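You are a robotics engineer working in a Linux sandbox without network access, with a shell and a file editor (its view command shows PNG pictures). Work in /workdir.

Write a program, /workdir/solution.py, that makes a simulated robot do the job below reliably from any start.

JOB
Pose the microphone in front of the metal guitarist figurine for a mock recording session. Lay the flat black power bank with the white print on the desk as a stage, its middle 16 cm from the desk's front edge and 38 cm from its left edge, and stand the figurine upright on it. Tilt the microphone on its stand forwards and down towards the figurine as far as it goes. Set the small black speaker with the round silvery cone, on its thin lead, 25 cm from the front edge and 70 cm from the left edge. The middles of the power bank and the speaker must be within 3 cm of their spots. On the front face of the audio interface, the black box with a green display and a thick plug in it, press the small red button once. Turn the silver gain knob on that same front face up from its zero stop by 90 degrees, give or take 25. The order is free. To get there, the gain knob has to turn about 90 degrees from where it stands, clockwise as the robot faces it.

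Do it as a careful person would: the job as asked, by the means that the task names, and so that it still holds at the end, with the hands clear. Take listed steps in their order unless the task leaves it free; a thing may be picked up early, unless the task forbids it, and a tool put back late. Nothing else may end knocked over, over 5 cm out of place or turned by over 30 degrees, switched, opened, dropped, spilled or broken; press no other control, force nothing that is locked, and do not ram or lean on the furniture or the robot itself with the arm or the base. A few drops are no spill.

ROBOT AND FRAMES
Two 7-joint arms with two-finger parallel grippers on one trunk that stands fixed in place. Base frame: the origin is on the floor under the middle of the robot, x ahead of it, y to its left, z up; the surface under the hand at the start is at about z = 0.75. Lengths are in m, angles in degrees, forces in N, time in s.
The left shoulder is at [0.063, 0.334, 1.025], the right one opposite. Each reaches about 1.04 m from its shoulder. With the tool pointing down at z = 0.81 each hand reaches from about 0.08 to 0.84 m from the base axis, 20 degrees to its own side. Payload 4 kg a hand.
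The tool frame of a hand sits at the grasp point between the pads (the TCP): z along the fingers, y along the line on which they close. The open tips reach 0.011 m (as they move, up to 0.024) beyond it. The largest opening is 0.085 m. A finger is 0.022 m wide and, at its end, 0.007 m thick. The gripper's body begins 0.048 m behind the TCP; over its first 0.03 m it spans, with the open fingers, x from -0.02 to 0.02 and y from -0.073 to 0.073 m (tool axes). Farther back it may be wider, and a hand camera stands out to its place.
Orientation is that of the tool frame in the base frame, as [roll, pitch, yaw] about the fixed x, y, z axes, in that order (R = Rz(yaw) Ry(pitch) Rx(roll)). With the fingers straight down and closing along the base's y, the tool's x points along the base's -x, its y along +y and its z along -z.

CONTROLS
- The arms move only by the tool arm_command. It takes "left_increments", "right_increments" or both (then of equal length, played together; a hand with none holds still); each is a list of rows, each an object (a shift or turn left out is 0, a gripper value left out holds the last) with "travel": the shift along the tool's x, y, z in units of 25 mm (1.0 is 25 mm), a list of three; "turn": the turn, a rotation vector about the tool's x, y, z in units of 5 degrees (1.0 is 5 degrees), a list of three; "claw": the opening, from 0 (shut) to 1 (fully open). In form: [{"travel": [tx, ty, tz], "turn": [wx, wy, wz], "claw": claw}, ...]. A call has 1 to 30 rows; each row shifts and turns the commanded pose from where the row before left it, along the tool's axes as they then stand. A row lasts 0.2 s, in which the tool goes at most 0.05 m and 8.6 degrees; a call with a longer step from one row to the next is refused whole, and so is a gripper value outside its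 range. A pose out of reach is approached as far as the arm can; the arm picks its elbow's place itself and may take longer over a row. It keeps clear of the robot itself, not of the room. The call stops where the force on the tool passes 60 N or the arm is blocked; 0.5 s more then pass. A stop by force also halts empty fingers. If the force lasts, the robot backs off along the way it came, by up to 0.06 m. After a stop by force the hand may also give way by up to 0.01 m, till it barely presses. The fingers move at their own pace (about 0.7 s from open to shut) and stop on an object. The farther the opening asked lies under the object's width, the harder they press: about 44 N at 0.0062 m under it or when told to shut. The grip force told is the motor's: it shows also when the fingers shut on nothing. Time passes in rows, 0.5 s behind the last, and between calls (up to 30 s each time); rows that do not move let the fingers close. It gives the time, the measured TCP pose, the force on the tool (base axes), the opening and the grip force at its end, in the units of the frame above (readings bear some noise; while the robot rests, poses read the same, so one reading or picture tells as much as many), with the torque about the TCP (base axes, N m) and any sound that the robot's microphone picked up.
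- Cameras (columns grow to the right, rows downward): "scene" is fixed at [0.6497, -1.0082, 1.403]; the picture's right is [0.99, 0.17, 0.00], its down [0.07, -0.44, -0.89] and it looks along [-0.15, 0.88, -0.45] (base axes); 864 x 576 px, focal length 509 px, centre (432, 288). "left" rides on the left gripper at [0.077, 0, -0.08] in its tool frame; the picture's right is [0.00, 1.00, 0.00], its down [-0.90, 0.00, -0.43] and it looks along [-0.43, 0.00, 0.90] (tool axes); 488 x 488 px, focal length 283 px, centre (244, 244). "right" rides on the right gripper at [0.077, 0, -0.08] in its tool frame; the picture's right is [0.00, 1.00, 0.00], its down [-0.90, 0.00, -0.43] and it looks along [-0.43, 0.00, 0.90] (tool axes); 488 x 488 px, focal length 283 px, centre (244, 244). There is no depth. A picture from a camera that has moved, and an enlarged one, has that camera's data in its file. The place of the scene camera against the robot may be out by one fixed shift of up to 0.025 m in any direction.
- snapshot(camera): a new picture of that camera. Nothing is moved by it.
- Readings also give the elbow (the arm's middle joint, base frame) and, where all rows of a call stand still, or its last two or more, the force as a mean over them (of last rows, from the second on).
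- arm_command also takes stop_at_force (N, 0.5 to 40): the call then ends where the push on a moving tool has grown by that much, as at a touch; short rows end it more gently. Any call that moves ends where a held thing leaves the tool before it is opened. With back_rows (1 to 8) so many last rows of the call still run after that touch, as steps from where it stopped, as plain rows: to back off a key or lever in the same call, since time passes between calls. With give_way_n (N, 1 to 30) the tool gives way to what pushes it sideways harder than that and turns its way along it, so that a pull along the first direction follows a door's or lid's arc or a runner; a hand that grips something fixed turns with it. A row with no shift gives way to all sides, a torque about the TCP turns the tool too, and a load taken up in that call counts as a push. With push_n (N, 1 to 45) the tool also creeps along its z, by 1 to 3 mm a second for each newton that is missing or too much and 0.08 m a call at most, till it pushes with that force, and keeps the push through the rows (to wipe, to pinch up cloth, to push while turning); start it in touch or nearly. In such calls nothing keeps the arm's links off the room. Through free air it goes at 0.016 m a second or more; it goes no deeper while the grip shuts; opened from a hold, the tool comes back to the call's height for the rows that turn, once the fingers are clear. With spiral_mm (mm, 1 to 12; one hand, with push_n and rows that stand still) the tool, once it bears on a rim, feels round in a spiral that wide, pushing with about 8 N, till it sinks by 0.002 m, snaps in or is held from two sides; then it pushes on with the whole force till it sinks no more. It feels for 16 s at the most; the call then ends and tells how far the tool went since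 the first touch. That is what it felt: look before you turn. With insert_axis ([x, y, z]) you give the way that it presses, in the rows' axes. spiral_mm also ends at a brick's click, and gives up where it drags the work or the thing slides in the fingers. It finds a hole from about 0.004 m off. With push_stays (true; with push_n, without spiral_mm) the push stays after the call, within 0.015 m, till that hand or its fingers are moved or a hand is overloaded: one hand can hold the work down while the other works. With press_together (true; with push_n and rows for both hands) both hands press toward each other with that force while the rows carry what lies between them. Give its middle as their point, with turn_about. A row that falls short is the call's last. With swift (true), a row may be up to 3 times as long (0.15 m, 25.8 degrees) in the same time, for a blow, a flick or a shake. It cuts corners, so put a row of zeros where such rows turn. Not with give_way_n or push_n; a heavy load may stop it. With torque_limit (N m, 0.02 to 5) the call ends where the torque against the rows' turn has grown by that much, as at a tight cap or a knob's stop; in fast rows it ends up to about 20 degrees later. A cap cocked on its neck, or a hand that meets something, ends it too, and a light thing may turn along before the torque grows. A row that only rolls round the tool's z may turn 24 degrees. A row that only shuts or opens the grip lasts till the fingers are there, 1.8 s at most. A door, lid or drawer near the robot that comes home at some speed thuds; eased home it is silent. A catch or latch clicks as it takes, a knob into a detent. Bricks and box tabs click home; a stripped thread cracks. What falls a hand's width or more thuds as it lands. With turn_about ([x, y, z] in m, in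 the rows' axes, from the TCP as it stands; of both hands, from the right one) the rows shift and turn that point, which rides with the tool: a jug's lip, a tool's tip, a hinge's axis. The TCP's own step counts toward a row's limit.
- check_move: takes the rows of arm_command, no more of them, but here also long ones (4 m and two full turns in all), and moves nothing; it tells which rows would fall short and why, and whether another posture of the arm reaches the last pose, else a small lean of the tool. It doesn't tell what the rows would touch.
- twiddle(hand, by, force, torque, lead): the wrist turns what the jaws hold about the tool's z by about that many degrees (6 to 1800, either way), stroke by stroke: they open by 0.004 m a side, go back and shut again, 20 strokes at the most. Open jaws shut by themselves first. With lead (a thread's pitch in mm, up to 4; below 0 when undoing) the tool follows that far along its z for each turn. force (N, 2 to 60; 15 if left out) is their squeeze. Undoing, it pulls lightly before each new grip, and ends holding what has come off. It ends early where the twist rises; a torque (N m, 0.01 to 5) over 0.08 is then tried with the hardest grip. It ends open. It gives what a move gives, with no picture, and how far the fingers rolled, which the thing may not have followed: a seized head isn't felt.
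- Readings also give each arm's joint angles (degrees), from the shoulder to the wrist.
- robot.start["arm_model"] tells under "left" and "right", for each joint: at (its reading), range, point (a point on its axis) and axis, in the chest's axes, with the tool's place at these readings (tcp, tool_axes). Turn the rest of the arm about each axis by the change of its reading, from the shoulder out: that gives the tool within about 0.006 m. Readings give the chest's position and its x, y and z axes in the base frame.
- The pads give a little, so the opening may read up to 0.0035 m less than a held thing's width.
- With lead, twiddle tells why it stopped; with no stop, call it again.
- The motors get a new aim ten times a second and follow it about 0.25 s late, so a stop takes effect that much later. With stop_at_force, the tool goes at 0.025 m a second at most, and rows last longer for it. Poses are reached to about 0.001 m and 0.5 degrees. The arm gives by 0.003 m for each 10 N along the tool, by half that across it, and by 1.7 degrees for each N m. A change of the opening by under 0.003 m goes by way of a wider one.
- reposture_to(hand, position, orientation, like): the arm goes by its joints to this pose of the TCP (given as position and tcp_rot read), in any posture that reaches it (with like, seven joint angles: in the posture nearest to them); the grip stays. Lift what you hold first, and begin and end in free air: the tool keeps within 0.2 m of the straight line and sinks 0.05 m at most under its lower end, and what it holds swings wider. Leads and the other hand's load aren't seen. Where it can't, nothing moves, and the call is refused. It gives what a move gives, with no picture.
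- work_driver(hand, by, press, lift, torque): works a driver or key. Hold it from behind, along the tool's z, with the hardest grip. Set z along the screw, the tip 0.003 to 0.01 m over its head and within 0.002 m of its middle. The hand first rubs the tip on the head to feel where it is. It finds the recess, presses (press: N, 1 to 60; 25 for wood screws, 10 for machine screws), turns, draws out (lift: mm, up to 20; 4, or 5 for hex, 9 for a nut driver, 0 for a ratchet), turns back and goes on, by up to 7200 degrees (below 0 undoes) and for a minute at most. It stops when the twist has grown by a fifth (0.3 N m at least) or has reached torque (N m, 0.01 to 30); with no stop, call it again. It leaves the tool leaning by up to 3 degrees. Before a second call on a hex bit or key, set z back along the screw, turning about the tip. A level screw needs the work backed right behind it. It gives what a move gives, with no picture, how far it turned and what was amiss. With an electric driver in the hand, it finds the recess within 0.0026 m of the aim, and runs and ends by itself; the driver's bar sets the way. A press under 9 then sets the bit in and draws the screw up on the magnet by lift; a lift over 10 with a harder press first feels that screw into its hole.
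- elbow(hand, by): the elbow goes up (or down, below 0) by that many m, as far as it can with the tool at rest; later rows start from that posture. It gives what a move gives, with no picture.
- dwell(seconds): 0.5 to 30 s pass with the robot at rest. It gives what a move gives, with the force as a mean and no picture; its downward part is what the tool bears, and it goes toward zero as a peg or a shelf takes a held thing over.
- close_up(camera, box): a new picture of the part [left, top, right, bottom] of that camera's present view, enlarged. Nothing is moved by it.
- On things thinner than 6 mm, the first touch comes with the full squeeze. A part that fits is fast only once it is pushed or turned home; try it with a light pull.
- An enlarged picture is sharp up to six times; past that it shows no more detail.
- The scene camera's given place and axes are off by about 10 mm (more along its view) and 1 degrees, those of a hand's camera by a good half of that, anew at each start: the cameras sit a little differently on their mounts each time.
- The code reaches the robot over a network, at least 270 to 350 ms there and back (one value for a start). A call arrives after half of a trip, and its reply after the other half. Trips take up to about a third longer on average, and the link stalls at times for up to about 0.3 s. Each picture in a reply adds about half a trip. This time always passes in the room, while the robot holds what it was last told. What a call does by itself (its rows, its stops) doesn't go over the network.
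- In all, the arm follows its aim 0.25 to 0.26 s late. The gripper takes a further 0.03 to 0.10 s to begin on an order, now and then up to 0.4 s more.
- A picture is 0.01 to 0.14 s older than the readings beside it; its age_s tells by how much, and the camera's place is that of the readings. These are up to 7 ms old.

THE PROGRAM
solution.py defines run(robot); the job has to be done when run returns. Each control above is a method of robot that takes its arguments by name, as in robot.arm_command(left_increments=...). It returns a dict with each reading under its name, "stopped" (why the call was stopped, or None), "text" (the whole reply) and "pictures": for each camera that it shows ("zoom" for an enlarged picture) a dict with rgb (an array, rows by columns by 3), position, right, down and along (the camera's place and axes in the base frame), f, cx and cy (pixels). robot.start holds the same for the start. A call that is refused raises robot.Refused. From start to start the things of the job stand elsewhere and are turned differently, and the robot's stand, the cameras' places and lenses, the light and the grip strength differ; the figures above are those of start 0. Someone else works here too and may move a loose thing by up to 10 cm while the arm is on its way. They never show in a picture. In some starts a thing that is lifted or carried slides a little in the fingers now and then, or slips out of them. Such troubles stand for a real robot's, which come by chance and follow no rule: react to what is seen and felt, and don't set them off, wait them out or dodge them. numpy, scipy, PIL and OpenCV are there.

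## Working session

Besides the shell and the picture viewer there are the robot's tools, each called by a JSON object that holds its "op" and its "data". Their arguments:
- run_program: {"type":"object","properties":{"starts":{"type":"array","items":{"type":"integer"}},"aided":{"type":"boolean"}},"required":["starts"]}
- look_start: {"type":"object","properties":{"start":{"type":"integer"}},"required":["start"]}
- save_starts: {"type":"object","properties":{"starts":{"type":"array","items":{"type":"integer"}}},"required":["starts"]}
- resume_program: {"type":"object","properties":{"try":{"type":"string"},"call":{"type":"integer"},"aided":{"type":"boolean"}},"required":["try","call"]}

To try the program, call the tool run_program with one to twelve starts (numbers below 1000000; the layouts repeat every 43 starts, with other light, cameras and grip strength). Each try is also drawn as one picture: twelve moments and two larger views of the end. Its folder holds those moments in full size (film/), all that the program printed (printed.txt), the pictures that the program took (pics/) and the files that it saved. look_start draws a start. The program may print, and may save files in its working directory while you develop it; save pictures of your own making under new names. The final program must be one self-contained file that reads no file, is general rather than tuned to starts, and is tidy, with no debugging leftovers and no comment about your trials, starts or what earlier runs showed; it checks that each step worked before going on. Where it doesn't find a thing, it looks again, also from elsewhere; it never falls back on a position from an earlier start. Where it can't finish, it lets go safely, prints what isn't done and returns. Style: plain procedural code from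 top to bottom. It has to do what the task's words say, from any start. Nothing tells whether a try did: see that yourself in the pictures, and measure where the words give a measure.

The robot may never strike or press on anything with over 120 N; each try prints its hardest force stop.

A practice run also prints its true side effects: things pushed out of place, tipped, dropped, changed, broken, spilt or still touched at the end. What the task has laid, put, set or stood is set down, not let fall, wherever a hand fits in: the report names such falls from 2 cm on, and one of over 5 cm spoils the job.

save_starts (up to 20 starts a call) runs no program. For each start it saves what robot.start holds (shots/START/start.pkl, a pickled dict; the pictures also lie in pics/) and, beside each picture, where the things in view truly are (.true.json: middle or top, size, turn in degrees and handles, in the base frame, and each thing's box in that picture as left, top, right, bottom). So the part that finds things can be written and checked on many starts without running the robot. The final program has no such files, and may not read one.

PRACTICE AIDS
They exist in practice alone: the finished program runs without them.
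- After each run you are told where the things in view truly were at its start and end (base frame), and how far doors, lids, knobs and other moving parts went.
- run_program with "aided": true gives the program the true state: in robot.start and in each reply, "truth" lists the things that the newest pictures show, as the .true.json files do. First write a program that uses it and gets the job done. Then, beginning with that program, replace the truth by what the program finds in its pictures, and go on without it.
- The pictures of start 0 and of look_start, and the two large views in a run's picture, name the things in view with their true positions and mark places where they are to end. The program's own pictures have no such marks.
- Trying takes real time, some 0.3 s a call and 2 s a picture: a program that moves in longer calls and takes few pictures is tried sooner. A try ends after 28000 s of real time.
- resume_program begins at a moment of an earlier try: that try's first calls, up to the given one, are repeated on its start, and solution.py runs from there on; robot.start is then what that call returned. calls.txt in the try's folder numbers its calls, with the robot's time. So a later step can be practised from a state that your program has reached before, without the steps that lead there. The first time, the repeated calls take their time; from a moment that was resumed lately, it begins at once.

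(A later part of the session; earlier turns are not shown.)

```bash
cd /workdir; cat dev/aided.py; cat dev/dv2.py; cat dev/dv.py; ls dev runs
```

```text
import numpy as np, cv2, pickle
from scipy.spatial.transform import Rotation

DESK_Z = 0.75
UP = np.array([0., 0, 1])
now, aim = {}, {}
count = [0]
def turn(axis, deg):
    axis = np.asarray(axis, float)
    return Rotation.from_rotvec(axis / np.linalg.norm(axis) * deg, degrees=True).as_matrix()
def tool(heading=0, lean=0, roll=0):
    return turn(UP, heading) @ turn([0, 1, 0], -lean) @ turn(UP, roll) @ np.diag([1., -1, -1])
def measured(hand):
    return np.array(now[hand + '_position']), Rotation.from_euler('xyz', now[hand + '_tcp_rot'], degrees=True).as_matrix()
def T(name):
    return [t for t in now['truth'] if t['name'] == name][0]
def brief():
    out = []
    for t in now['truth']:
        if t['name'] in ('power bank', 'guitarist figurine', 'small speaker'): out.append(f"{t['name'][0]}{t['centre']} {t['yaw']} {t['tilt']}")
        if t['name'] in ('microphone', 'gain knob', 'phantom power button'): out.append(f"{t['name'][:2]} {t['now']}")
    return ' '.join(out)
def follow(robot, hand, poses, step=0.04, spin=8.0, **kw):
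    rows, marks = [], []
    p, R = aim[hand]
    for p1, R1 in poses:
        w = Rotation.from_matrix(R.T @ R1).as_rotvec(degrees=True)
        n = int(max(1, np.ceil(np.linalg.norm(p1 - p) / step), np.ceil(np.linalg.norm(w) / spin)))
        d = (p1 - p) / n
        for i in range(n):
            rows.append({'travel': (R.T @ d / 0.025).tolist(), 'turn': (w / n / 5).tolist()})
            R = R @ Rotation.from_rotvec(w / n, degrees=True).as_matrix()
        p = p1
    for i in range(0, len(rows), 30):
        now.update(robot.arm_command(**{hand + '_increments': rows[i:i + 30]}, **kw))
        if now['stopped']: break
    q, Q = measured(hand)
    F = np.linalg.norm(now[hand + '_contact_force'])
    print(f"{now['clock']:.1f} {hand[0]}", q.round(4), ((q - p) * 1000).round(1), 'F', now[hand + '_contact_force'], 'w', now[hand + '_width'], 'q', np.round(now[hand + '_joint angles']).astype(int), brief(), now['stopped'] or '', [l for l in now['text'].split('\n') if not l.startswith(('left', 'right', 'chest', 'clock', 'stopped'))] or '')
    short = np.linalg.norm(q - p) > 0.006 + 0.001 * F
    aim[hand] = (q, Q) if now['stopped'] or short else (p, R)
    return not (now['stopped'] or short)
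def move(robot, hand, p, R=None, **kw):
    return follow(robot, hand, [(np.array(p, float), aim[hand][1] if R is None else R)], **kw)
def claw(robot, hand, w):
    now.update(robot.arm_command(**{hand + '_increments': [{'claw': w / 0.085}]}))
    print(f"{now['clock']:.1f} claw", w, now[hand + '_width'], now[hand + '_grip_force'], now[hand + '_contact_force'], brief(), now['stopped'] or '')
    return now[hand + '_width']
def look(robot, hand, name, box=None):
    now.update(robot.snapshot(camera=hand) if box is None else robot.close_up(camera=hand, box=box))
    pic = now['pictures'][hand if box is None else 'zoom']
    count[0] += 1
    pickle.dump(dict(pic=pic, hand=hand, state={k: v for k, v in now.items() if k != 'pictures'}), open('%02d_%s.pkl' % (count[0], name), 'wb'))
def wrap(a, period=360): return (a + period / 2) % period - period / 2
HOME = {'left': np.array([0.36, 0.35, 1.17]), 'right': np.array([0.36, -0.42, 1.17])}
def where(name):
    t = T(name); c = np.array(t['centre']); yaw = t['yaw']
    if name == 'guitarist figurine':
        c = c + turn(UP, yaw - 5) @ [-0.0093, 0.0008, 0]; yaw += 24.4
    if name == 'power bank': yaw += 90
    return np.array([c[0], c[1], t['foot_top_z'][0]]), yaw
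def carry(robot, hand, name, goal, goal_yaw, height, width, opening, hover):
    for attempt in range(4):
        p, yaw = where(name)
        if T(name)['tilt'] > 20: return
        swing = 0 if goal_yaw is None else wrap(goal_yaw - yaw, 360 if 'fig' in name else 180)
        roll = wrap(yaw + swing / 2, 180) - swing / 2
        here = aim[hand][0]
        follow(robot, hand, [(np.r_[here[:2], max(here[2], 1.0)], aim[hand][1]), (np.r_[(here[:2] + p[:2]) / 2, 1.02], tool()), (np.r_[p[:2], 1.0], tool(0, 0, roll))])
        look(robot, hand, name[0] + 'high')
        if np.linalg.norm(where(name)[0] - p) > 0.004: print('MOVED high'); continue
        claw(robot, hand, opening)
        move(robot, hand, p + UP * (height + hover), step=0.025)
        look(robot, hand, name[0] + 'hover')
        if np.linalg.norm(where(name)[0] - p) > 0.004: print('MOVED hover'); continue
        move(robot, hand, p + UP * height, step=0.005, stop_at_force=6)
        look(robot, hand, name[0] + 'at')
        if np.linalg.norm(where(name)[0] - p) > 0.004: print('MOVED at'); continue
        claw(robot, hand, 0)
        ok = move(robot, hand, np.r_[p[:2], goal[2] + height + 0.02], step=0.01)
        ok = ok and follow(robot, hand, [(np.r_[p[:2] + (goal - p)[:2] * k / 4, goal[2] + height + 0.02], tool(0, 0, roll + swing * k / 4)) for k in (1, 2, 3, 4)], step=0.02, spin=7)
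        look(robot, hand, name[0] + 'held')
        if ok:
            move(robot, hand, goal + UP * (height - 0.005), step=0.002, stop_at_force=4)
        claw(robot, hand, opening)
        move(robot, hand, aim[hand][0] + UP * (hover + 0.02), step=0.02)
        look(robot, hand, name[0] + 'done')
        if ok: break
    move(robot, hand, np.r_[aim[hand][0][:2], 1.05])
    claw(robot, hand, 0.085)
def run(robot):
    now.update(robot.start)
    for h in HOME:
        aim[h] = measured(h)
        pickle.dump(dict(pic=robot.start['pictures'][h], hand=h, state={k: v for k, v in now.items() if k != 'pictures'}), open('00_start%s.pkl' % h, 'wb'))
    top = T('desk front strip')['top']; front, left = top[0] - 0.145, top[1] + 0.87
    for h, s in (('left', 1), ('right', -1)):
        move(robot, h, [0.38, s * 0.3, 1.17], tool(0, 0, -s * 90))
        look(robot, h, 'survey')
    for h, s in (('left', 1), ('right', -1)):
        move(robot, h, [0.36, s * 0.09, 1.15], tool(0, 25, 0))
        look(robot, h, 'survey')
        move(robot, h, HOME[h], tool(0, 25, 0))
        look(robot, h, 'survey')
    stage = np.array([front + 0.16, left - 0.38, DESK_Z])
    carry(robot, 'left', 'power bank', stage, 90, 0.021, 0.066, 0.085, 0.05)
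    b, yaw = where('power bank')
    carry(robot, 'left', 'guitarist figurine', b + UP * 0.02, 90 + wrap(yaw - 90, 180), 0.166, 0.028, 0.07, 0.05)
    move(robot, 'left', HOME['left'], tool(0, 25))
    carry(robot, 'right', 'small speaker', np.array([front + 0.25, left - 0.70, DESK_Z]), None, 0.027, 0.031, 0.055, 0.05)
    # panel
    move(robot, 'right', [0.52, -0.18, 1.05], tool(0, 40))
    look(robot, 'right', 'pfar')
    look(robot, 'right', 'pfarz', box=[104, 0, 384, 280])
    k = np.array(T('gain knob')['centre']); a = turn(UP, 9.2)[:, 0]; b = k + [0.008, -0.021, 0]
    move(robot, 'right', k - a * 0.13 + UP * 0.10, tool(0, 50))
    look(robot, 'right', 'pmid', box=[124, 60, 364, 300])
    R = tool(9.2, 47)
    edge = R @ [0.0095, 0, 0.023]
    claw(robot, 'right', 0.024)
    move(robot, 'right', k - edge - a * 0.04 + UP * 0.01, R)
    look(robot, 'right', 'pnear', box=[84, 50, 404, 370])
    def at(deg, back=0):
        Q = turn(a, deg)
        return k + Q @ (UP * 0.002 - edge) + a * (0.001 - back), Q @ R
    move(robot, 'right', *at(-5, 0.015))
    move(robot, 'right', *at(-5), step=0.003, stop_at_force=4)
    for i in range(3):
        claw(robot, 'right', 0.012)
        follow(robot, 'right', [at(d) for d in range(0, 26, 5)])
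        claw(robot, 'right', 0.022)
        follow(robot, 'right', [at(d) for d in range(20, -6, -5)])
    move(robot, 'right', k - edge - a * 0.04 + UP * 0.01, R, step=0.01)
    look(robot, 'right', 'pnear', box=[84, 50, 404, 370])
    look(robot, 'right', 'pknob', box=[184, 150, 304, 270])
    claw(robot, 'right', 0)
    move(robot, 'right', b - edge - a * 0.010, R, step=0.01)
    move(robot, 'right', b - edge + a * 0.002, R, step=0.0007, stop_at_force=3)
    move(robot, 'right', k - edge - a * 0.04 + UP * 0.01 + [0.003, -0.02, 0], R, step=0.01)
    look(robot, 'right', 'pnear', box=[84, 50, 404, 370])
    move(robot, 'right', k - a * 0.2 + UP * 0.25, tool(0, 35))
    claw(robot, 'right', 0.085)
    move(robot, 'right', HOME['right'], tool(0, 25))
    # microphone
    for y, hd in ((0.33, -20), (0.05, 15)):
        move(robot, 'left', [0.56, y, 1.27], tool(hd, 55))
        look(robot, 'left', 'mic')
    pv = np.array(T('microphone')['pivot']); arm = np.array([-0.0408, -0.0125, 0.1164]); ax = np.array([0.3, -0.954, 0])
    def tcp(deg):
        R = tool(17.5, 45 + deg * 0.3, 90)
        return pv + turn(ax, deg) @ arm + R[:, 2] * 0.010 - np.sign(R[2, 1]) * R[:, 1] * 0.019, R
    p, R = tcp(-8)
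    move(robot, 'left', p - R[:, 2] * 0.09, R)
    look(robot, 'left', 'mic')
    move(robot, 'left', p, R, step=0.02)
    follow(robot, 'left', [tcp(d) for d in range(-6, 21, 2)])
    follow(robot, 'left', [tcp(d) for d in range(22, 45, 2)])
    for d in range(46, 66, 2):
        move(robot, 'left', *tcp(d))
        if np.linalg.norm(now['left_contact_force']) > 33: break
    p, R = tcp(37)
    follow(robot, 'left', [(p, R), (p - R[:, 2] * 0.09, R)], step=0.015)
    look(robot, 'left', 'micdone')
    move(robot, 'left', [0.52, 0.33, 1.25], tool(-20, 50))
    look(robot, 'left', 'micdone')
    for h, s in (('left', 1), ('right', -1)):
        move(robot, h, [0.36, s * 0.09, 1.15], tool(0, 25, 0))
        look(robot, h, 'final')
        move(robot, h, HOME[h], tool(0, 25, 0))
        look(robot, h, 'final')
import pickle,glob,sys,time
sys.path.insert(0,'/workdir/dev')
import sol
from sol import *
from dv import crop,sheet,files,RUNS,CAL,truth,fitshape
np.set_printoptions(suppress=True,linewidth=220,precision=3)
KEY={'p':'power bank','g':'figurine','s':'speaker'}
def load(f,cal=None):
    d=pickle.load(open(f,'rb')); reading.update(d['state'])
    v=make_view(d['hand'],d['pic'],d['pic']['f']>320)
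    v['T']={t['name']:t for t in d['state'].get('truth',[])}; v['n']=f.split('/')[-1][:-4]
    if cal:
        for h in cal: mount[h]=(cal[h][:3],Rotation.from_rotvec(cal[h][3:]).as_matrix())
    return mounted(v)
def parts(V,name,p): return np.array([agreement(V,q,p)[0] for q in OUTLINES[name]])
import pickle,glob,sys,time
sys.path.insert(0,'/workdir/dev')
from core import *
np.set_printoptions(suppress=True,linewidth=200,precision=3)
GRIP=np.array([[0,355],[100,285],[165,285],[165,370],[130,420],[358,420],[320,370],[320,285],[385,285],[488,355],[488,488],[0,488]])
RUNS=sorted(glob.glob('/workdir/runs/00[78]_*'))
def load(f,cal=None,mask=True,floor=0.01):
    d=pickle.load(open(f,'rb')); p=d['pic']; st=d['state']; h=d['hand']
    R=Rotation.from_matrix(np.array([p['right'],p['down'],p['along']]).T).as_matrix()
    x=np.zeros(6) if cal is None else cal[h]
    free=np.ones(p['rgb'].shape[:2],np.float32)
    if mask and p['f']<300: cv2.fillPoly(free,[GRIP],0)
    v=dict(rgb=p['rgb'],eye=np.array(p['position'])+R@x[:3],axes=R@Rotation.from_rotvec(x[3:]).as_matrix(),f=float(p['f']),centre=np.float32([p['cx'],p['cy']])-0.5,hand=h,st=st,n=f.split('/')[-1][3:-4],free=free)
    v['soft']=edge_field(v['rgb'],free,1.8,floor); v['sharp']=edge_field(v['rgb'],free,0.8,floor)
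    v['tcp']=np.array(st[h+'_position']); v['tool']=Rotation.from_euler('xyz',st[h+'_tcp_rot'],degrees=True).as_matrix()
    v['given']=R
    if cal is not None:
        v['axes']=R@Rotation.from_rotvec(cal[h][3:]).as_matrix(); v['eye']=v['tcp']+v['axes']@cal[h][:3]
    v['T']={t['name']:t for t in st.get('truth',[])}
    return v
def files(run,*names): return [f for f in sorted(glob.glob(run+'/*.pkl')) if f.split('/')[-1].split('_',1)[-1][:-4] in names]
def outline(v,shape,pose):
    R=turn(UP,pose[3]); P=shape[:,:3]@R.T+pose[:3]; N=np.cross(P-v['eye'],shape[:,3:6]@R.T)
    return pixels(v,P+shape[:,6:7]*N/np.linalg.norm(N,axis=1)[:,None])
def crop(v,shape,pose,size=300,text='',pad=1.3,dots=True):
    uv=outline(v,shape,pose); c=(uv.max(0)+uv.min(0))/2; s=size/(np.ptp(uv,axis=0).max()*pad+8)
    M=np.array([[s,0,size/2-s*c[0]],[0,s,size/2-s*c[1]]])
    im=cv2.warpAffine(v['rgb'],M,(size,size),flags=cv2.INTER_CUBIC)
    im=((im/255)**0.75*255).astype(np.uint8)
    if dots:
        for p in uv*s+M[:,2]: cv2.circle(im,tuple((p*16).astype(int).tolist()),18,(0,255,0),-1,cv2.LINE_AA,4)
    cv2.putText(im,text,(3,14),0,0.45,(255,255,0),1,cv2.LINE_AA)
    return im
def sheet(ims,cols,name='a.png'):
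    ims=list(ims); ims+= [np.zeros_like(ims[0])]*(-len(ims)%cols)
    cv2.imwrite('/workdir/pics/'+name,np.vstack([np.hstack(ims[i:i+cols]) for i in range(0,len(ims),cols)])[...,::-1])
import os
CAL=pickle.load(open('/workdir/dev/cal2.pkl','rb'))
NAME={'p':'power bank','g':'guitarist figurine','s':'small speaker'}
def truth(v,k):
    t=v['T'].get(NAME[k])
    if t is None: return None
    c=np.array(t['centre']); yaw=t['yaw']
    if k=='g': c=c+turn(UP,yaw-5)@[-0.0071,0.0017,0]; yaw+=24.4; c=c+turn(UP,yaw)@[-0.0031,0,0]
    if k=='p': yaw+=90
    return np.array([c[0],c[1],t['foot_top_z'][0],yaw])
def wrap(a,p=360): return (a+p/2)%p-p/2
def slim(v):
    return {k:v[k] for k in v if k not in('st','free')}
def fitshape(fn,x,groups,step=1.0,rounds=(('soft',1.5),('sharp',0.8),('sharp',0.4),('sharp',0.2)),fixed=()):
    x=np.array(x,float); step=np.broadcast_to(step,x.shape)
    def sc(x,field):
        s=fn(x); return np.mean([agreement(V,s,p[None],field)[0] for V,p in groups])
    for field,k in rounds:
        best=sc(x,field)
        for it in range(6):
            imp=False
            for i in range(len(x)):
                if i in fixed: continue
                for d in (1,-1):
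                    y=x.copy(); y[i]+=d*k*step[i]; s=sc(y,field)
                    if s>best+1e-5: x,best,imp=y,s,True; break
            if not imp: break
    print(x.round(1).tolist(),round(float(best),3))
    return x
dev:
aided.py
cal.pkl
cal0.py
cal1.py
cal2.pkl
core.py
dv.py
dv2.py
e1.py
e2.py
e3.py
e4.py
e5.py
ev.py
f1.py
f10.py
f11.py
f12.py
f13.py
f14.py
f2.py
f3.py
f4.py
f5.py
f6.py
f7.py
f8.py
f9.py
g1.py
g2.py
lib.py
mont.py
pm.py
sol.py
tri.py
x0.npy

runs:
002_start0
003_start0
004_start0
005_start0
006_start0
007_start4
008_start0
008_start1
008_start11
008_start15
008_start18
008_start2
008_start3
008_start5
008_start6
008_start7
008_start8
008_start9
```

View /workdir/start0/pics/000_scene.png

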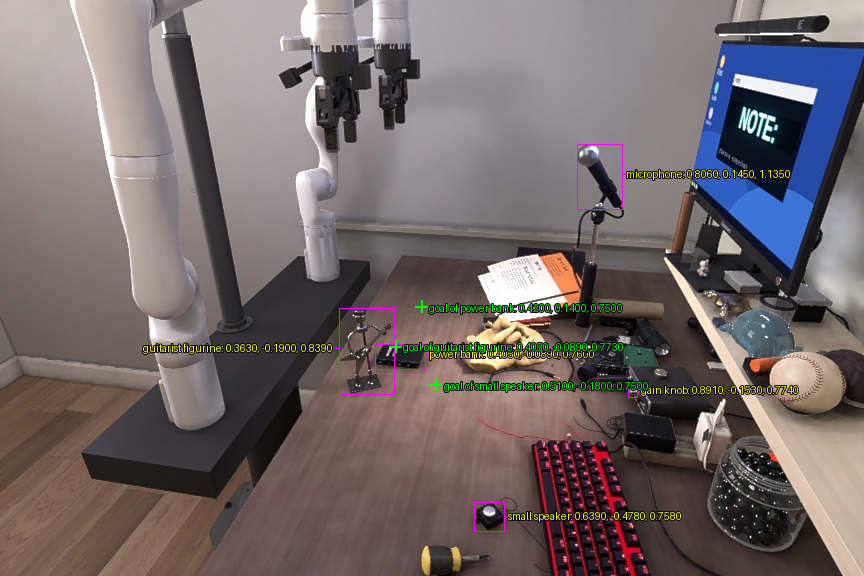

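```bash
cd /workdir; cat dev/g2.py; cat dev/g1.py; cat dev/pm.py dev/mont.py; ls runs/008_start11; cat runs/008_start11/printed.txt | cut -c1-330 | tail -70
```

```text
from dv2 import *
ims=[]
for r in RUNS[:3]:
    for f in files(r,'phigh')[:1]+files(r,'phover')[:1]+files(r,'pdone')[-1:]+files(r,'gheld')[-1:]+files(r,'final')[:1]+files(r,'startright'):
        v=load(f,CAL[r]); T=truth(v,'p'); S=np.vstack(OUTLINES['power bank'])
        p=candidates([v],S,T+[.003,-.002,0,3],[.013,.013,0,12],[.004,.004,0,6],4)
        p=max(p,key=lambda q:agreement([v],S,q))
        ims.append(crop(v,S,p,320,f"{v['n']} {((p-T)*1000)[:2].round(1)} {agreement([v],S,p)[0]:.2f} {agreement([v],S,T)[0]:.2f}"))
sheet(ims,6)
from dv2 import *
# single close views: true fit and the best false fit nearby
res={}; sol.FAINT=float(sys.argv[1])
for r in RUNS:
    for k,names,step,yr in (('p',('phigh','phover','gheld'),[.004,.004,0,6],12),('g',('ghigh','ghover','gat','gdone'),[.002,.002,0,6],18),('s',('shigh','shover'),[.002,.002,0,15],180)):
        for f in files(r,*names):
            v=load(f,CAL[r]); T=truth(v,k); n=KEY[k]; tag=k+':'+v['n'][3:]
            if T is None or (k=='p' and apart(T,v['tcp'])>0.05): continue
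            p=find([v],n,T+[.003,-.002,0,3],[.013,.013,0,yr],step,4)
            if p is None: print('miss',f[13:],k,parts([v],n,refine([v],np.vstack(OUTLINES[n]),T,[.001,.001,0,1])),looks_right(v,n,T)); continue
            e=(p-T)*[1e3,1e3,1e3,1]; e[3]=wrap(e[3]); P=parts([v],n,p)
            res.setdefault(tag,[]).append([np.hypot(*e[:2]),abs(e[3]),-P.min(),-P.mean()])
            for d in ([.04,0],[0,.04],[-.04,0],[0,-.04]):
                q=find([v],n,T+np.r_[d,0,0],[.013,.013,0,yr],step,2)
                if q is not None: print('false',f[13:],k,d,parts([v],n,q))
for k in res: print(k,len(res[k]),np.max(res[k],0).round(2),np.mean(res[k],0).round(2))
import sys,pickle,glob
from PIL import Image
out, cols = sys.argv[1], int(sys.argv[2])
size=None
args=sys.argv[3:]
if args[0].isdigit(): size=int(args[0]); args=args[1:]
ims=[Image.fromarray(pickle.load(open(f,'rb'))['pic']['rgb']) for f in args]
if size: ims=[i.resize((size,size),Image.LANCZOS) for i in ims]
w=max(i.width for i in ims); h=max(i.height for i in ims)
W=Image.new('RGB',(w*cols,h*((len(ims)+cols-1)//cols)))
for k,i in enumerate(ims): W.paste(i,(w*(k%cols),h*(k//cols)))
W.save('/workdir/pics/'+out)
import sys
from PIL import Image
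out, cols = sys.argv[1], int(sys.argv[2])
ims=[Image.open(f).convert('RGB') for f in sys.argv[3:]]
w=max(i.width for i in ims); h=max(i.height for i in ims)
W=Image.new('RGB',(w*cols,h*((len(ims)+cols-1)//cols)))
for k,i in enumerate(ims): W.paste(i,(w*(k%cols),h*(k//cols)))
W.save('/workdir/pics/'+out)
00_startleft.pkl
00_startright.pkl
01_survey.pkl
02_survey.pkl
03_survey.pkl
04_survey.pkl
05_survey.pkl
06_survey.pkl
07_phigh.pkl
08_phover.pkl
09_pat.pkl
10_pheld.pkl
11_pdone.pkl
12_ghigh.pkl
13_ghover.pkl
14_gat.pkl
15_gheld.pkl
16_gdone.pkl
17_shigh.pkl
18_shover.pkl
19_sat.pkl
20_sheld.pkl
21_sdone.pkl
22_pfar.pkl
23_pfarz.pkl
24_pmid.pkl
25_pnear.pkl
26_pnear.pkl
27_pknob.pkl
28_pnear.pkl
29_mic.pkl
30_mic.pkl
31_mic.pkl
32_micdone.pkl
33_micdone.pkl
34_final.pkl
35_final.pkl
36_final.pkl
37_final.pkl
calls.txt
film
film.png
pics
printed.txt
solution.py
50.5 l [0.371  0.1913 1.0528] [1.6 2.  2.8] F [-0.1, -0.4, -0.4] w 0.0852 q [-20   9 -50  99   7  75  58] p[0.369, 0.189, 0.76] -180.0 0 g[0.366, -0.099, 0.839] 2.0 0 mi -20.0 ph -0.0 ga 0.0 s[0.519, -0.159, 0.758] -173.0 0  
51.6 claw 0.085 0.0852 0.1 [0.9, -0.3, -0.2] p[0.369, 0.189, 0.76] -180.0 0 g[0.366, -0.099, 0.839] 2.0 0 mi -20.0 ph -0.0 ga 0.0 s[0.519, -0.159, 0.758] -173.0 0 
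56.6 l [ 0.3538 -0.0964  1.0025] [-3.   1.3  2.5] F [0.6, -0.2, 0.1] w 0.0852 q [ 40  33 -26  73  14  77 -92] p[0.369, 0.189, 0.76] -180.0 0 g[0.366, -0.099, 0.839] 2.0 0 mi -20.0 ph -0.0 ga 0.0 s[0.519, -0.159, 0.758] -173.0 0  
58.5 claw 0.07 0.0702 0.1 [0.1, -1.0, 0.6] p[0.369, 0.189, 0.76] -180.0 0 g[0.366, -0.099, 0.839] 2.0 0 mi -20.0 ph -0.0 ga 0.0 s[0.519, -0.159, 0.758] -173.0 0 
60.6 l [ 0.355  -0.0972  0.9685] [-1.8  0.5  2.5] F [0.1, 0.2, -0.4] w 0.0702 q [ 40  35 -28  77  16  72 -94] p[0.369, 0.189, 0.76] -180.0 0 g[0.366, -0.099, 0.839] 2.0 0 mi -20.0 ph -0.0 ga 0.0 s[0.519, -0.159, 0.758] -173.0 0  
64.1 l [ 0.356  -0.0973  0.9177] [-0.8  0.4  1.7] F [-0.1, 0.2, 0.8] w 0.0702 q [ 40  38 -26  82  17  65 -95] p[0.369, 0.189, 0.76] -180.0 0 g[0.366, -0.099, 0.839] 2.0 0 mi -20.0 ph -0.0 ga 0.0 s[0.519, -0.159, 0.758] -173.0 0  
66.3 claw 0 0.028 22.2 [0.5, -0.4, 0.6] p[0.369, 0.189, 0.76] -180.0 0 g[0.366, -0.099, 0.839] 2.0 0 mi -20.0 ph -0.0 ga 0.0 s[0.519, -0.159, 0.758] -173.0 0 
68.2 l [ 0.354  -0.0971  0.9574] [-2.8  0.6  1.4] F [-0.6, -0.1, -3.4] w 0.028 q [ 40  35 -26  78  16  70 -94] p[0.369, 0.189, 0.76] -180.0 0 g[0.364, -0.098, 0.878] 2.0 0 mi -20.0 ph -0.0 ga 0.0 s[0.519, -0.159, 0.758] -173.0 0  
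72.3 l [0.3692 0.1912 0.9565] [0.2 2.2 0.5] F [0.2, 0.1, -2.4] w 0.028 q [  15   11  -10  112    2   57 -116] p[0.369, 0.189, 0.76] -180.0 0 g[0.374, 0.2, 0.877] 66.0 0 mi -20.0 ph -0.0 ga 0.0 s[0.519, -0.159, 0.758] -173.0 0  
75.7 l [0.3687 0.1901 0.9408] [-0.3  1.1  9.8] F [-0.4, 1.3, -3.2] w 0.028 q [  15   12  -10  114    2   54 -116] p[0.369, 0.189, 0.76] -180.0 0 g[0.374, 0.198, 0.859] 65.0 0 mi -20.0 ph -0.0 ga 0.0 s[0.519, -0.159, 0.758] -173.0 0 stopped in row 10 (left hand): the force on the tool changed by as much as was asked; the commande
77.2 claw 0.07 0.0702 0.1 [-0.2, 0.4, 0.0] p[0.369, 0.189, 0.76] -180.0 0 g[0.374, 0.198, 0.859] 65.0 0 mi -20.0 ph -0.0 ga 0.0 s[0.519, -0.159, 0.758] -173.0 0 
78.8 l [0.3681 0.1908 1.0111] [-0.6  0.7  0.3] F [-0.1, 0.4, -0.7] w 0.0702 q [  15    7  -10  106    1   67 -115] p[0.369, 0.189, 0.76] -180.0 0 g[0.374, 0.198, 0.859] 65.0 0 mi -20.0 ph -0.0 ga 0.0 s[0.519, -0.159, 0.758] -173.0 0  
80.5 l [0.3676 0.1876 1.0474] [-1.1 -2.5 -2.6] F [0.3, 0.0, 0.0] w 0.0702 q [  15    5  -10  101    1   74 -115] p[0.369, 0.189, 0.76] -180.0 0 g[0.374, 0.198, 0.859] 65.0 0 mi -20.0 ph -0.0 ga 0.0 s[0.519, -0.159, 0.758] -173.0 0  
81.7 claw 0.085 0.0853 0.1 [1.0, 1.0, 0.5] p[0.369, 0.189, 0.76] -180.0 0 g[0.374, 0.198, 0.859] 65.0 0 mi -20.0 ph -0.0 ga 0.0 s[0.519, -0.159, 0.758] -173.0 0 
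85.0 l [0.3615 0.3493 1.1682] [ 1.5 -0.7 -1.8] F [1.0, 0.0, 0.1] w 0.0853 q [ 19 -21  14 105   8  71  -5] p[0.369, 0.189, 0.76] -180.0 0 g[0.374, 0.198, 0.859] 65.0 0 mi -20.0 ph -0.0 ga 0.0 s[0.519, -0.159, 0.758] -173.0 0  
88.9 r [ 0.5175 -0.1586  0.9987] [-1.5  0.4 -1.3] F [-1.2, -0.3, 0.3] w 0.0852 q [27 26 11 81 -5 73 -9] p[0.369, 0.189, 0.76] -180.0 0 g[0.374, 0.198, 0.859] 65.0 0 mi -20.0 ph -0.0 ga 0.0 s[0.519, -0.159, 0.758] -173.0 0  
91.7 claw 0.055 0.0554 0.0 [0.1, 0.6, 0.4] p[0.369, 0.189, 0.76] -180.0 0 g[0.374, 0.198, 0.859] 65.0 0 mi -20.0 ph -0.0 ga 0.0 s[0.519, -0.159, 0.758] -173.0 0 
94.1 r [ 0.5152 -0.1565  0.8262] [-3.8  2.5 -0.8] F [0.1, -0.7, -0.4] w 0.0554 q [27 38 10 96 -8 46 -6] p[0.369, 0.189, 0.76] -180.0 0 g[0.374, 0.198, 0.859] 65.0 0 mi -20.0 ph -0.0 ga 0.0 s[0.519, -0.159, 0.758] -173.0 0  
97.6 r [ 0.5155 -0.1572  0.7768] [-3.5  1.8 -0.2] F [-0.4, -0.1, 0.6] w 0.0554 q [26 43  9 98 -9 39 -6] p[0.369, 0.189, 0.76] -180.0 0 g[0.374, 0.198, 0.859] 65.0 0 mi -20.0 ph -0.0 ga 0.0 s[0.519, -0.159, 0.758] -173.0 0  
99.6 claw 0 0.0309 22.1 [-0.8, 0.6, 2.7] p[0.369, 0.189, 0.76] -180.0 0 g[0.374, 0.198, 0.859] 65.0 0 mi -20.0 ph -0.0 ga 0.0 s[0.516, -0.157, 0.758] -173.0 0 
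101.1 r [ 0.5166 -0.1571  0.7975] [-2.4  1.9  0.5] F [-0.4, 0.3, 0.0] w 0.0309 q [26 41  9 97 -9 42 -6] p[0.369, 0.189, 0.76] -180.0 0 g[0.374, 0.198, 0.859] 65.0 0 mi -20.0 ph -0.0 ga 0.0 s[0.517, -0.157, 0.778] -173.0 0  
102.8 r [ 0.4584 -0.1272  0.7985] [-1.6  2.8  1.5] F [-0.2, -0.3, -0.3] w 0.0309 q [ 33  38   9 106  -9  37 -12] p[0.369, 0.189, 0.76] -180.0 0 g[0.374, 0.198, 0.859] 65.0 0 mi -20.0 ph -0.0 ga 0.0 s[0.459, -0.127, 0.779] -173.0 0  
106.8 r [ 0.4575 -0.1271  0.7776] [-2.5  2.9  5.6] F [-0.3, -0.1, 0.3] w 0.0309 q [ 33  40   8 106  -9  34 -11] p[0.369, 0.189, 0.76] -180.0 0 g[0.374, 0.198, 0.859] 65.0 0 mi -20.0 ph -0.0 ga 0.0 s[0.458, -0.127, 0.758] -173.0 0 stopped in row 13 (right hand): the force on the tool changed by as much as was asked; the commanded
108.2 claw 0.055 0.0552 0.1 [0.3, 0.2, -0.2] p[0.369, 0.189, 0.76] -180.0 0 g[0.374, 0.198, 0.859] 65.0 0 mi -20.0 ph -0.0 ga 0.0 s[0.458, -0.127, 0.758] -173.0 0 
110.0 r [ 0.4587 -0.1287  0.846 ] [ 1.2 -1.6 -1.6] F [0.4, 0.1, -0.1] w 0.0552 q [ 34  32  10 104  -7  44 -13] p[0.369, 0.189, 0.76] -180.0 0 g[0.374, 0.198, 0.859] 65.0 0 mi -20.0 ph -0.0 ga 0.0 s[0.458, -0.127, 0.758] -173.0 0  
112.8 r [ 0.4587 -0.1294  1.0503] [ 1.2 -2.3  0.3] F [0.0, -0.1, -0.4] w 0.0552 q [ 34  19  11  83  -4  78 -16] p[0.369, 0.189, 0.76] -180.0 0 g[0.374, 0.198, 0.859] 65.0 0 mi -20.0 ph -0.0 ga 0.0 s[0.458, -0.127, 0.758] -173.0 0  
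114.3 claw 0.085 0.0849 0.0 [-1.1, 0.0, 0.0] p[0.369, 0.189, 0.76] -180.0 0 g[0.374, 0.198, 0.859] 65.0 0 mi -20.0 ph -0.0 ga 0.0 s[0.458, -0.127, 0.758] -173.0 0 
116.5 r [ 0.5208 -0.1839  1.0505] [ 0.8 -3.9  0.5] F [-0.1, 0.0, -0.4] w 0.0849 q [ 44   4  16 116  36  29 -55] p[0.369, 0.189, 0.76] -180.0 0 g[0.374, 0.198, 0.859] 65.0 0 mi -20.0 ph -0.0 ga 0.0 s[0.458, -0.127, 0.758] -173.0 0  
119.9 r [ 0.7138 -0.1237  0.8722] [ 1.1  0.1 -1.8] F [-0.1, 0.5, -0.4] w 0.0849 q [ 55  51  47 104  39 -13 -77] p[0.369, 0.189, 0.76] -180.0 0 g[0.374, 0.198, 0.859] 65.0 0 mi -20.0 ph -0.0 ga 0.0 s[0.458, -0.127, 0.758] -173.0 0  
122.2 claw 0.024 0.0241 0.0 [-0.3, -0.1, 0.3] p[0.369, 0.189, 0.76] -180.0 0 g[0.374, 0.198, 0.859] 65.0 0 mi -20.0 ph -0.0 ga 0.0 s[0.458, -0.127, 0.758] -173.0 0 
123.6 r [ 0.7758 -0.1158  0.7935] [-2.7 -2.7  0.8] F [0.1, -0.3, 0.0] w 0.0241 q [ 42  60  38  91  47 -19 -77] p[0.369, 0.189, 0.76] -180.0 0 g[0.374, 0.198, 0.859] 65.0 0 mi -20.0 ph -0.0 ga 0.0 s[0.458, -0.127, 0.758] -173.0 0  
125.3 r [ 0.8019 -0.112   0.7839] [-2.1 -4.  -0.8] F [-0.1, 0.3, 0.4] w 0.0241 q [ 40  63  35  84  50 -12 -77] p[0.369, 0.189, 0.76] -180.0 0 g[0.374, 0.198, 0.859] 65.0 0 mi -20.0 ph -0.0 ga 0.0 s[0.458, -0.127, 0.758] -173.0 0  
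127.3 r [ 0.8191 -0.1085  0.7848] [ 0.3 -2.9  0.1] F [0.1, 0.5, -0.7] w 0.0241 q [ 37  63  30  80  54  -7 -78] p[0.369, 0.189, 0.76] -180.0 0 g[0.374, 0.198, 0.859] 65.0 0 mi -20.0 ph -0.0 ga 0.0 s[0.458, -0.127, 0.758] -173.0 0  
128.7 claw 0.012 0.0147 8.4 [-0.6, 2.4, 0.0] p[0.369, 0.189, 0.76] -180.0 0 g[0.374, 0.198, 0.859] 65.0 0 mi -20.0 ph -0.0 ga -0.0 s[0.458, -0.127, 0.758] -173.0 0 
130.7 r [ 0.8196 -0.1134  0.7834] [-0.1 -2.4 -0.3] F [-0.8, 2.2, 0.5] w 0.0147 q [ 19  62  17  82  57 -31 -86] p[0.369, 0.189, 0.76] -180.0 0 g[0.374, 0.198, 0.859] 65.0 0 mi -20.0 ph -0.0 ga 27.8 s[0.458, -0.127, 0.758] -173.0 0  
132.0 claw 0.022 0.0215 0.0 [0.3, -0.6, 0.1] p[0.369, 0.189, 0.76] -180.0 0 g[0.374, 0.198, 0.859] 65.0 0 mi -20.0 ph -0.0 ga 27.7 s[0.458, -0.127, 0.758] -173.0 0 
134.1 r [ 0.8201 -0.1076  0.7842] [ 1.3 -2.  -0.5] F [0.8, -0.5, 0.2] w 0.0215 q [ 36  63  29  79  56  -7 -79] p[0.369, 0.189, 0.76] -180.0 0 g[0.374, 0.198, 0.859] 65.0 0 mi -20.0 ph -0.0 ga 27.7 s[0.458, -0.127, 0.758] -173.0 0  
135.5 claw 0.012 0.0149 7.9 [0.8, -1.5, -0.2] p[0.369, 0.189, 0.76] -180.0 0 g[0.374, 0.198, 0.859] 65.0 0 mi -20.0 ph -0.0 ga 28.5 s[0.458, -0.127, 0.758] -173.0 0 
137.8 r [ 0.82   -0.1121  0.7836] [ 0.3 -1.1 -0.1] F [0.8, 0.9, 0.1] w 0.0149 q [ 19  62  17  82  58 -30 -87] p[0.369, 0.189, 0.76] -180.0 0 g[0.374, 0.198, 0.859] 65.0 0 mi -20.0 ph -0.0 ga 59.8 s[0.458, -0.127, 0.758] -173.0 0  
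139.1 claw 0.022 0.0215 0.0 [0.4, -0.2, -0.3] p[0.369, 0.189, 0.76] -180.0 0 g[0.374, 0.198, 0.859] 65.0 0 mi -20.0 ph -0.0 ga 59.7 s[0.458, -0.127, 0.758] -173.0 0 
141.2 r [ 0.8193 -0.1086  0.7861] [ 0.5 -3.   1.4] F [0.3, -0.4, 0.3] w 0.0215 q [ 36  63  29  80  53  -7 -76] p[0.369, 0.189, 0.76] -180.0 0 g[0.374, 0.198, 0.859] 65.0 0 mi -20.0 ph -0.0 ga 59.7 s[0.458, -0.127, 0.758] -173.0 0  
142.4 claw 0.012 0.0148 9.1 [1.0, 0.1, 0.2] p[0.369, 0.189, 0.76] -180.0 0 g[0.374, 0.198, 0.859] 65.0 0 mi -20.0 ph -0.0 ga 59.3 s[0.458, -0.127, 0.758] -173.0 0 
144.5 r [ 0.8197 -0.114   0.7852] [-0.  -3.   1.5] F [-0.1, -2.3, 1.9] w 0.0148 q [ 19  62  17  82  57 -31 -86] p[0.369, 0.189, 0.76] -180.0 0 g[0.374, 0.198, 0.859] 65.0 0 mi -20.0 ph -0.0 ga 89.0 s[0.458, -0.127, 0.758] -173.0 0  
145.8 claw 0.022 0.0219 0.0 [-0.5, 0.2, -0.9] p[0.369, 0.189, 0.76] -180.0 0 g[0.374, 0.198, 0.859] 65.0 0 mi -20.0 ph -0.0 ga 89.0 s[0.458, -0.127, 0.758] -173.0 0 
147.9 r [ 0.8184 -0.1083  0.7852] [-0.4 -2.7  0.5] F [0.6, 0.2, 0.3] w 0.0219 q [ 36  63  28  80  53  -6 -76] p[0.369, 0.189, 0.76] -180.0 0 g[0.374, 0.198, 0.859] 65.0 0 mi -20.0 ph -0.0 ga 89.0 s[0.458, -0.127, 0.758] -173.0 0  
149.8 r [ 0.7789 -0.1175  0.7928] [ 0.4 -4.4  0.1] F [0.2, 0.1, 0.3] w 0.0219 q [ 41  61  37  91  46 -19 -76] p[0.369, 0.189, 0.76] -180.0 0 g[0.374, 0.198, 0.859] 65.0 0 mi -20.0 ph -0.0 ga 89.0 s[0.458, -0.127, 0.758] -173.0 0  
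152.3 claw 0 0.0 17.3 [0.4, -0.2, 0.9] p[0.369, 0.189, 0.76] -180.0 0 g[0.374, 0.198, 0.859] 65.0 0 mi -20.0 ph -0.0 ga 89.0 s[0.458, -0.127, 0.758] -173.0 0 
154.2 r [ 0.8159 -0.1318  0.7818] [-0.2 -2.5 -0.9] F [0.0, -0.6, -0.1] w 0.0 q [ 34  63  31  83  52 -16 -77] p[0.369, 0.189, 0.76] -180.0 0 g[0.374, 0.198, 0.859] 65.0 0 mi -20.0 ph -0.0 ga 89.0 s[0.458, -0.127, 0.758] -173.0 0  
158.5 r [ 0.8249 -0.131   0.7842] [-3.1 -3.6  1.5] F [-3.1, -0.7, -0.3] w 0.0 q [ 32  62  29  81  55 -13 -78] p[0.369, 0.189, 0.76] -180.0 0 g[0.374, 0.198, 0.859] 65.0 0 mi -20.0 ph 0.002 ga 89.0 s[0.458, -0.127, 0.758] -173.0 0 stopped in row 17 (right hand): the force on the tool changed by as much as was asked; the commanded
160.4 r [ 0.7821 -0.1333  0.7925] [ 0.6 -0.2 -0.2] F [-1.6, -1.2, -1.0] w 0.0 q [ 38  60  35  91  46 -19 -74] p[0.369, 0.189, 0.76] -180.0 0 g[0.374, 0.198, 0.859] 65.0 0 mi -20.0 ph -0.0 ga 89.0 s[0.458, -0.127, 0.758] -173.0 0  
163.4 r [ 0.645  -0.1362  1.0241] [ 1.4 -1.2  0.1] F [-0.7, -1.5, 0.7] w 0.0 q [ 13  25 -18  91  38  38 -52] p[0.369, 0.189, 0.76] -180.0 0 g[0.374, 0.198, 0.859] 65.0 0 mi -20.0 ph -0.0 ga 89.0 s[0.458, -0.127, 0.758] -173.0 0  
165.3 claw 0.085 0.0849 0.1 [0.4, -0.5, 0.2] p[0.369, 0.189, 0.76] -180.0 0 g[0.374, 0.198, 0.859] 65.0 0 mi -20.0 ph -0.0 ga 89.0 s[0.458, -0.127, 0.758] -173.0 0 
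168.6 r [ 0.363  -0.4215  1.1723] [ 3.  -1.5  2.3] F [0.0, 0.0, -0.4] w 0.0849 q [-21 -17   5 102 -10  72  28] p[0.369, 0.189, 0.76] -180.0 0 g[0.374, 0.198, 0.859] 65.0 0 mi -20.0 ph -0.0 ga 89.0 s[0.458, -0.127, 0.758] -173.0 0  
170.8 l [0.5634 0.33   1.2679] [ 3.4  0.  -2.1] F [0.7, -0.9, -0.2] w 0.0853 q [ 40 -10  49  96 -25  45  42] p[0.369, 0.189, 0.76] -180.0 0 g[0.374, 0.198, 0.859] 65.0 0 mi -20.0 ph -0.0 ga 89.0 s[0.458, -0.127, 0.758] -173.0 0  
174.6 l [0.5602 0.051  1.2687] [ 0.2  1.  -1.3] F [-0.3, 0.8, 0.3] w 0.0853 q [ 42  17 -16  70  58  78 -77] p[0.369, 0.189, 0.76] -180.0 0 g[0.374, 0.198, 0.859] 65.0 0 mi -20.0 ph -0.0 ga 89.0 s[0.458, -0.127, 0.758] -173.0 0  
178.5 l [0.6815 0.1704 1.2225] [ 1.4 -0.6 -2.7] F [-0.4, 1.0, -0.2] w 0.0853 q [  26   23   -3   59   33   68 -140] p[0.369, 0.189, 0.76] -180.0 0 g[0.374, 0.198, 0.859] 65.0 0 mi -20.0 ph -0.0 ga 89.0 s[0.458, -0.127, 0.758] -173.0 0  
181.1 l [0.7417 0.1875 1.1561] [ 3.5 -1.8 -2.9] F [0.0, -0.2, -0.2] w 0.0853 q [  22   30   -2   61   33   59 -141] p[0.369, 0.189, 0.76] -180.0 0 g[0.374, 0.198, 0.859] 65.0 0 mi -20.0 ph -0.0 ga 89.0 s[0.458, -0.127, 0.758] -173.0 0  
184.8 l [0.6962 0.1771 1.1415] [6.5 3.  9.8] F [12.3, 2.2, 14.4] w 0.0857 q [  33   22    5   83   48   46 -162] p[0.369, 0.189, 0.76] -180.0 0 g[0.374, 0.198, 0.859] 65.0 0 mi -6.4 ph -0.0 ga 89.0 s[0.458, -0.127, 0.758] -173.0 0  
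188.1 l [0.6661 0.1667 1.1059] [ 4.1  1.3 15.2] F [2.0, 1.6, 25.2] w 0.0857 q [  70   27   52   99   49   26 -176] p[0.369, 0.189, 0.76] -180.0 0 g[0.374, 0.198, 0.859] 65.0 0 mi 17.1 ph -0.0 ga 89.0 s[0.458, -0.127, 0.758] -173.0 0  
189.1 l [0.6635 0.1655 1.0962] [3.  0.6 9.5] F [0.7, 1.5, 18.4] w 0.0857 q [  72   29   55  100   46   24 -176] p[0.369, 0.189, 0.76] -180.0 0 g[0.374, 0.198, 0.859] 65.0 0 mi 21.9 ph -0.0 ga 89.0 s[0.458, -0.127, 0.758] -173.0 0  
190.2 l [0.6635 0.1656 1.0949] [ 4.4  1.1 12.2] F [3.3, 0.1, 21.1] w 0.0857 q [  74   30   57  102   47   22 -177] p[0.369, 0.189, 0.76] -180.0 0 g[0.374, 0.198, 0.859] 65.0 0 mi 22.4 ph -0.0 ga 89.0 s[0.458, -0.127, 0.758] -173.0 0  
191.3 l [0.6612 0.1646 1.0902] [ 3.3  0.5 11.5] F [4.1, 0.7, 21.4] w 0.0857 q [  76   32   61  103   45   19 -177] p[0.369, 0.189, 0.76] -180.0 0 g[0.374, 0.198, 0.859] 65.0 0 mi 25.0 ph -0.0 ga 89.0 s[0.458, -0.127, 0.758] -173.0 0  
192.4 l [0.6617 0.1646 1.0898] [ 4.9  0.9 15.2] F [4.7, 1.9, 27.8] w 0.0857 q [  78   33   64  103   44   18 -177] p[0.369, 0.189, 0.76] -180.0 0 g[0.374, 0.198, 0.859] 65.0 0 mi 25.0 ph -0.0 ga 89.0 s[0.458, -0.127, 0.758] -173.0 0  
193.5 l [0.6622 0.1648 1.0895] [ 6.4  1.4 19.1] F [6.6, 2.2, 34.8] w 0.0857 q [  79   35   66  104   43   16 -176] p[0.369, 0.189, 0.76] -180.0 0 g[0.374, 0.198, 0.859] 65.0 0 mi 25.0 ph -0.0 ga 89.0 s[0.458, -0.127, 0.758] -173.0 0  
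196.2 l [0.5984 0.144  1.1515] [ 1.3 -0.9 -2.6] F [0.5, -0.1, 0.7] w 0.085 q [  89   21   65   98   36   38 -162] p[0.369, 0.189, 0.76] -180.0 0 g[0.374, 0.198, 0.859] 65.0 0 mi 25.0 ph -0.0 ga 89.0 s[0.458, -0.127, 0.758] -173.0 0  
200.6 l [0.5534 0.2503 1.2088] [ 33.4 -79.7 -41.2] F [-0.9, -0.3, -0.4] w 0.085 q [ 101  -30   54  114   78   52 -106] p[0.369, 0.189, 0.76] -180.0 0 g[0.374, 0.198, 0.859] 65.0 0 mi 25.0 ph -0.0 ga 89.0 s[0.458, -0.127, 0.758] -173.0 0 stopped in row 11 (left hand): the arm was blocked (upper arm on something outside); the comm
204.2 l [0.3596 0.0883 1.1489] [-0.4 -1.7 -1.1] F [0.5, -1.0, 0.5] w 0.085 q [126 -10  62  97  32  78 -69] p[0.369, 0.189, 0.76] -180.0 0 g[0.374, 0.198, 0.859] 65.0 0 mi 25.0 ph -0.0 ga 89.0 s[0.458, -0.127, 0.758] -173.0 0  ['stops so far: 1']
206.8 l [0.3576 0.2497 1.1617] [  -2.4 -100.3   -8.3] F [-0.5, 0.4, -0.3] w 0.085 q [111 -35  37 106  45  95 -71] p[0.369, 0.189, 0.76] -180.0 0 g[0.374, 0.198, 0.859] 65.0 0 mi 25.0 ph -0.0 ga 89.0 s[0.458, -0.127, 0.758] -173.0 0 stopped in row 6 (left hand): the arm was blocked (upper arm on something outside); the commanded 
210.1 r [ 0.3613 -0.0926  1.1539] [ 1.3 -2.6  3.9] F [0.2, 0.5, 1.3] w 0.0849 q [-32  -9 -73  93   8  70 -43] p[0.369, 0.189, 0.76] -180.0 0 g[0.374, 0.198, 0.859] 65.0 0 mi 25.0 ph -0.0 ga 89.0 s[0.458, -0.127, 0.758] -173.0 0  ['the left upper arm leant on something, up to 14 N', 'stops so far: 2']
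214.3 r [ 0.3635 -0.4198  1.1721] [3.5 0.2 2.1] F [0.3, -0.8, 0.5] w 0.0849 q [-18 -17   7 102  -9  72  26] p[0.369, 0.189, 0.76] -180.0 0 g[0.374, 0.198, 0.859] 65.0 0 mi 25.0 ph -0.0 ga 89.0 s[0.458, -0.127, 0.758] -173.0 0  ['the left upper arm leant on something, up to 20 N', 'stops so far: 2']
```

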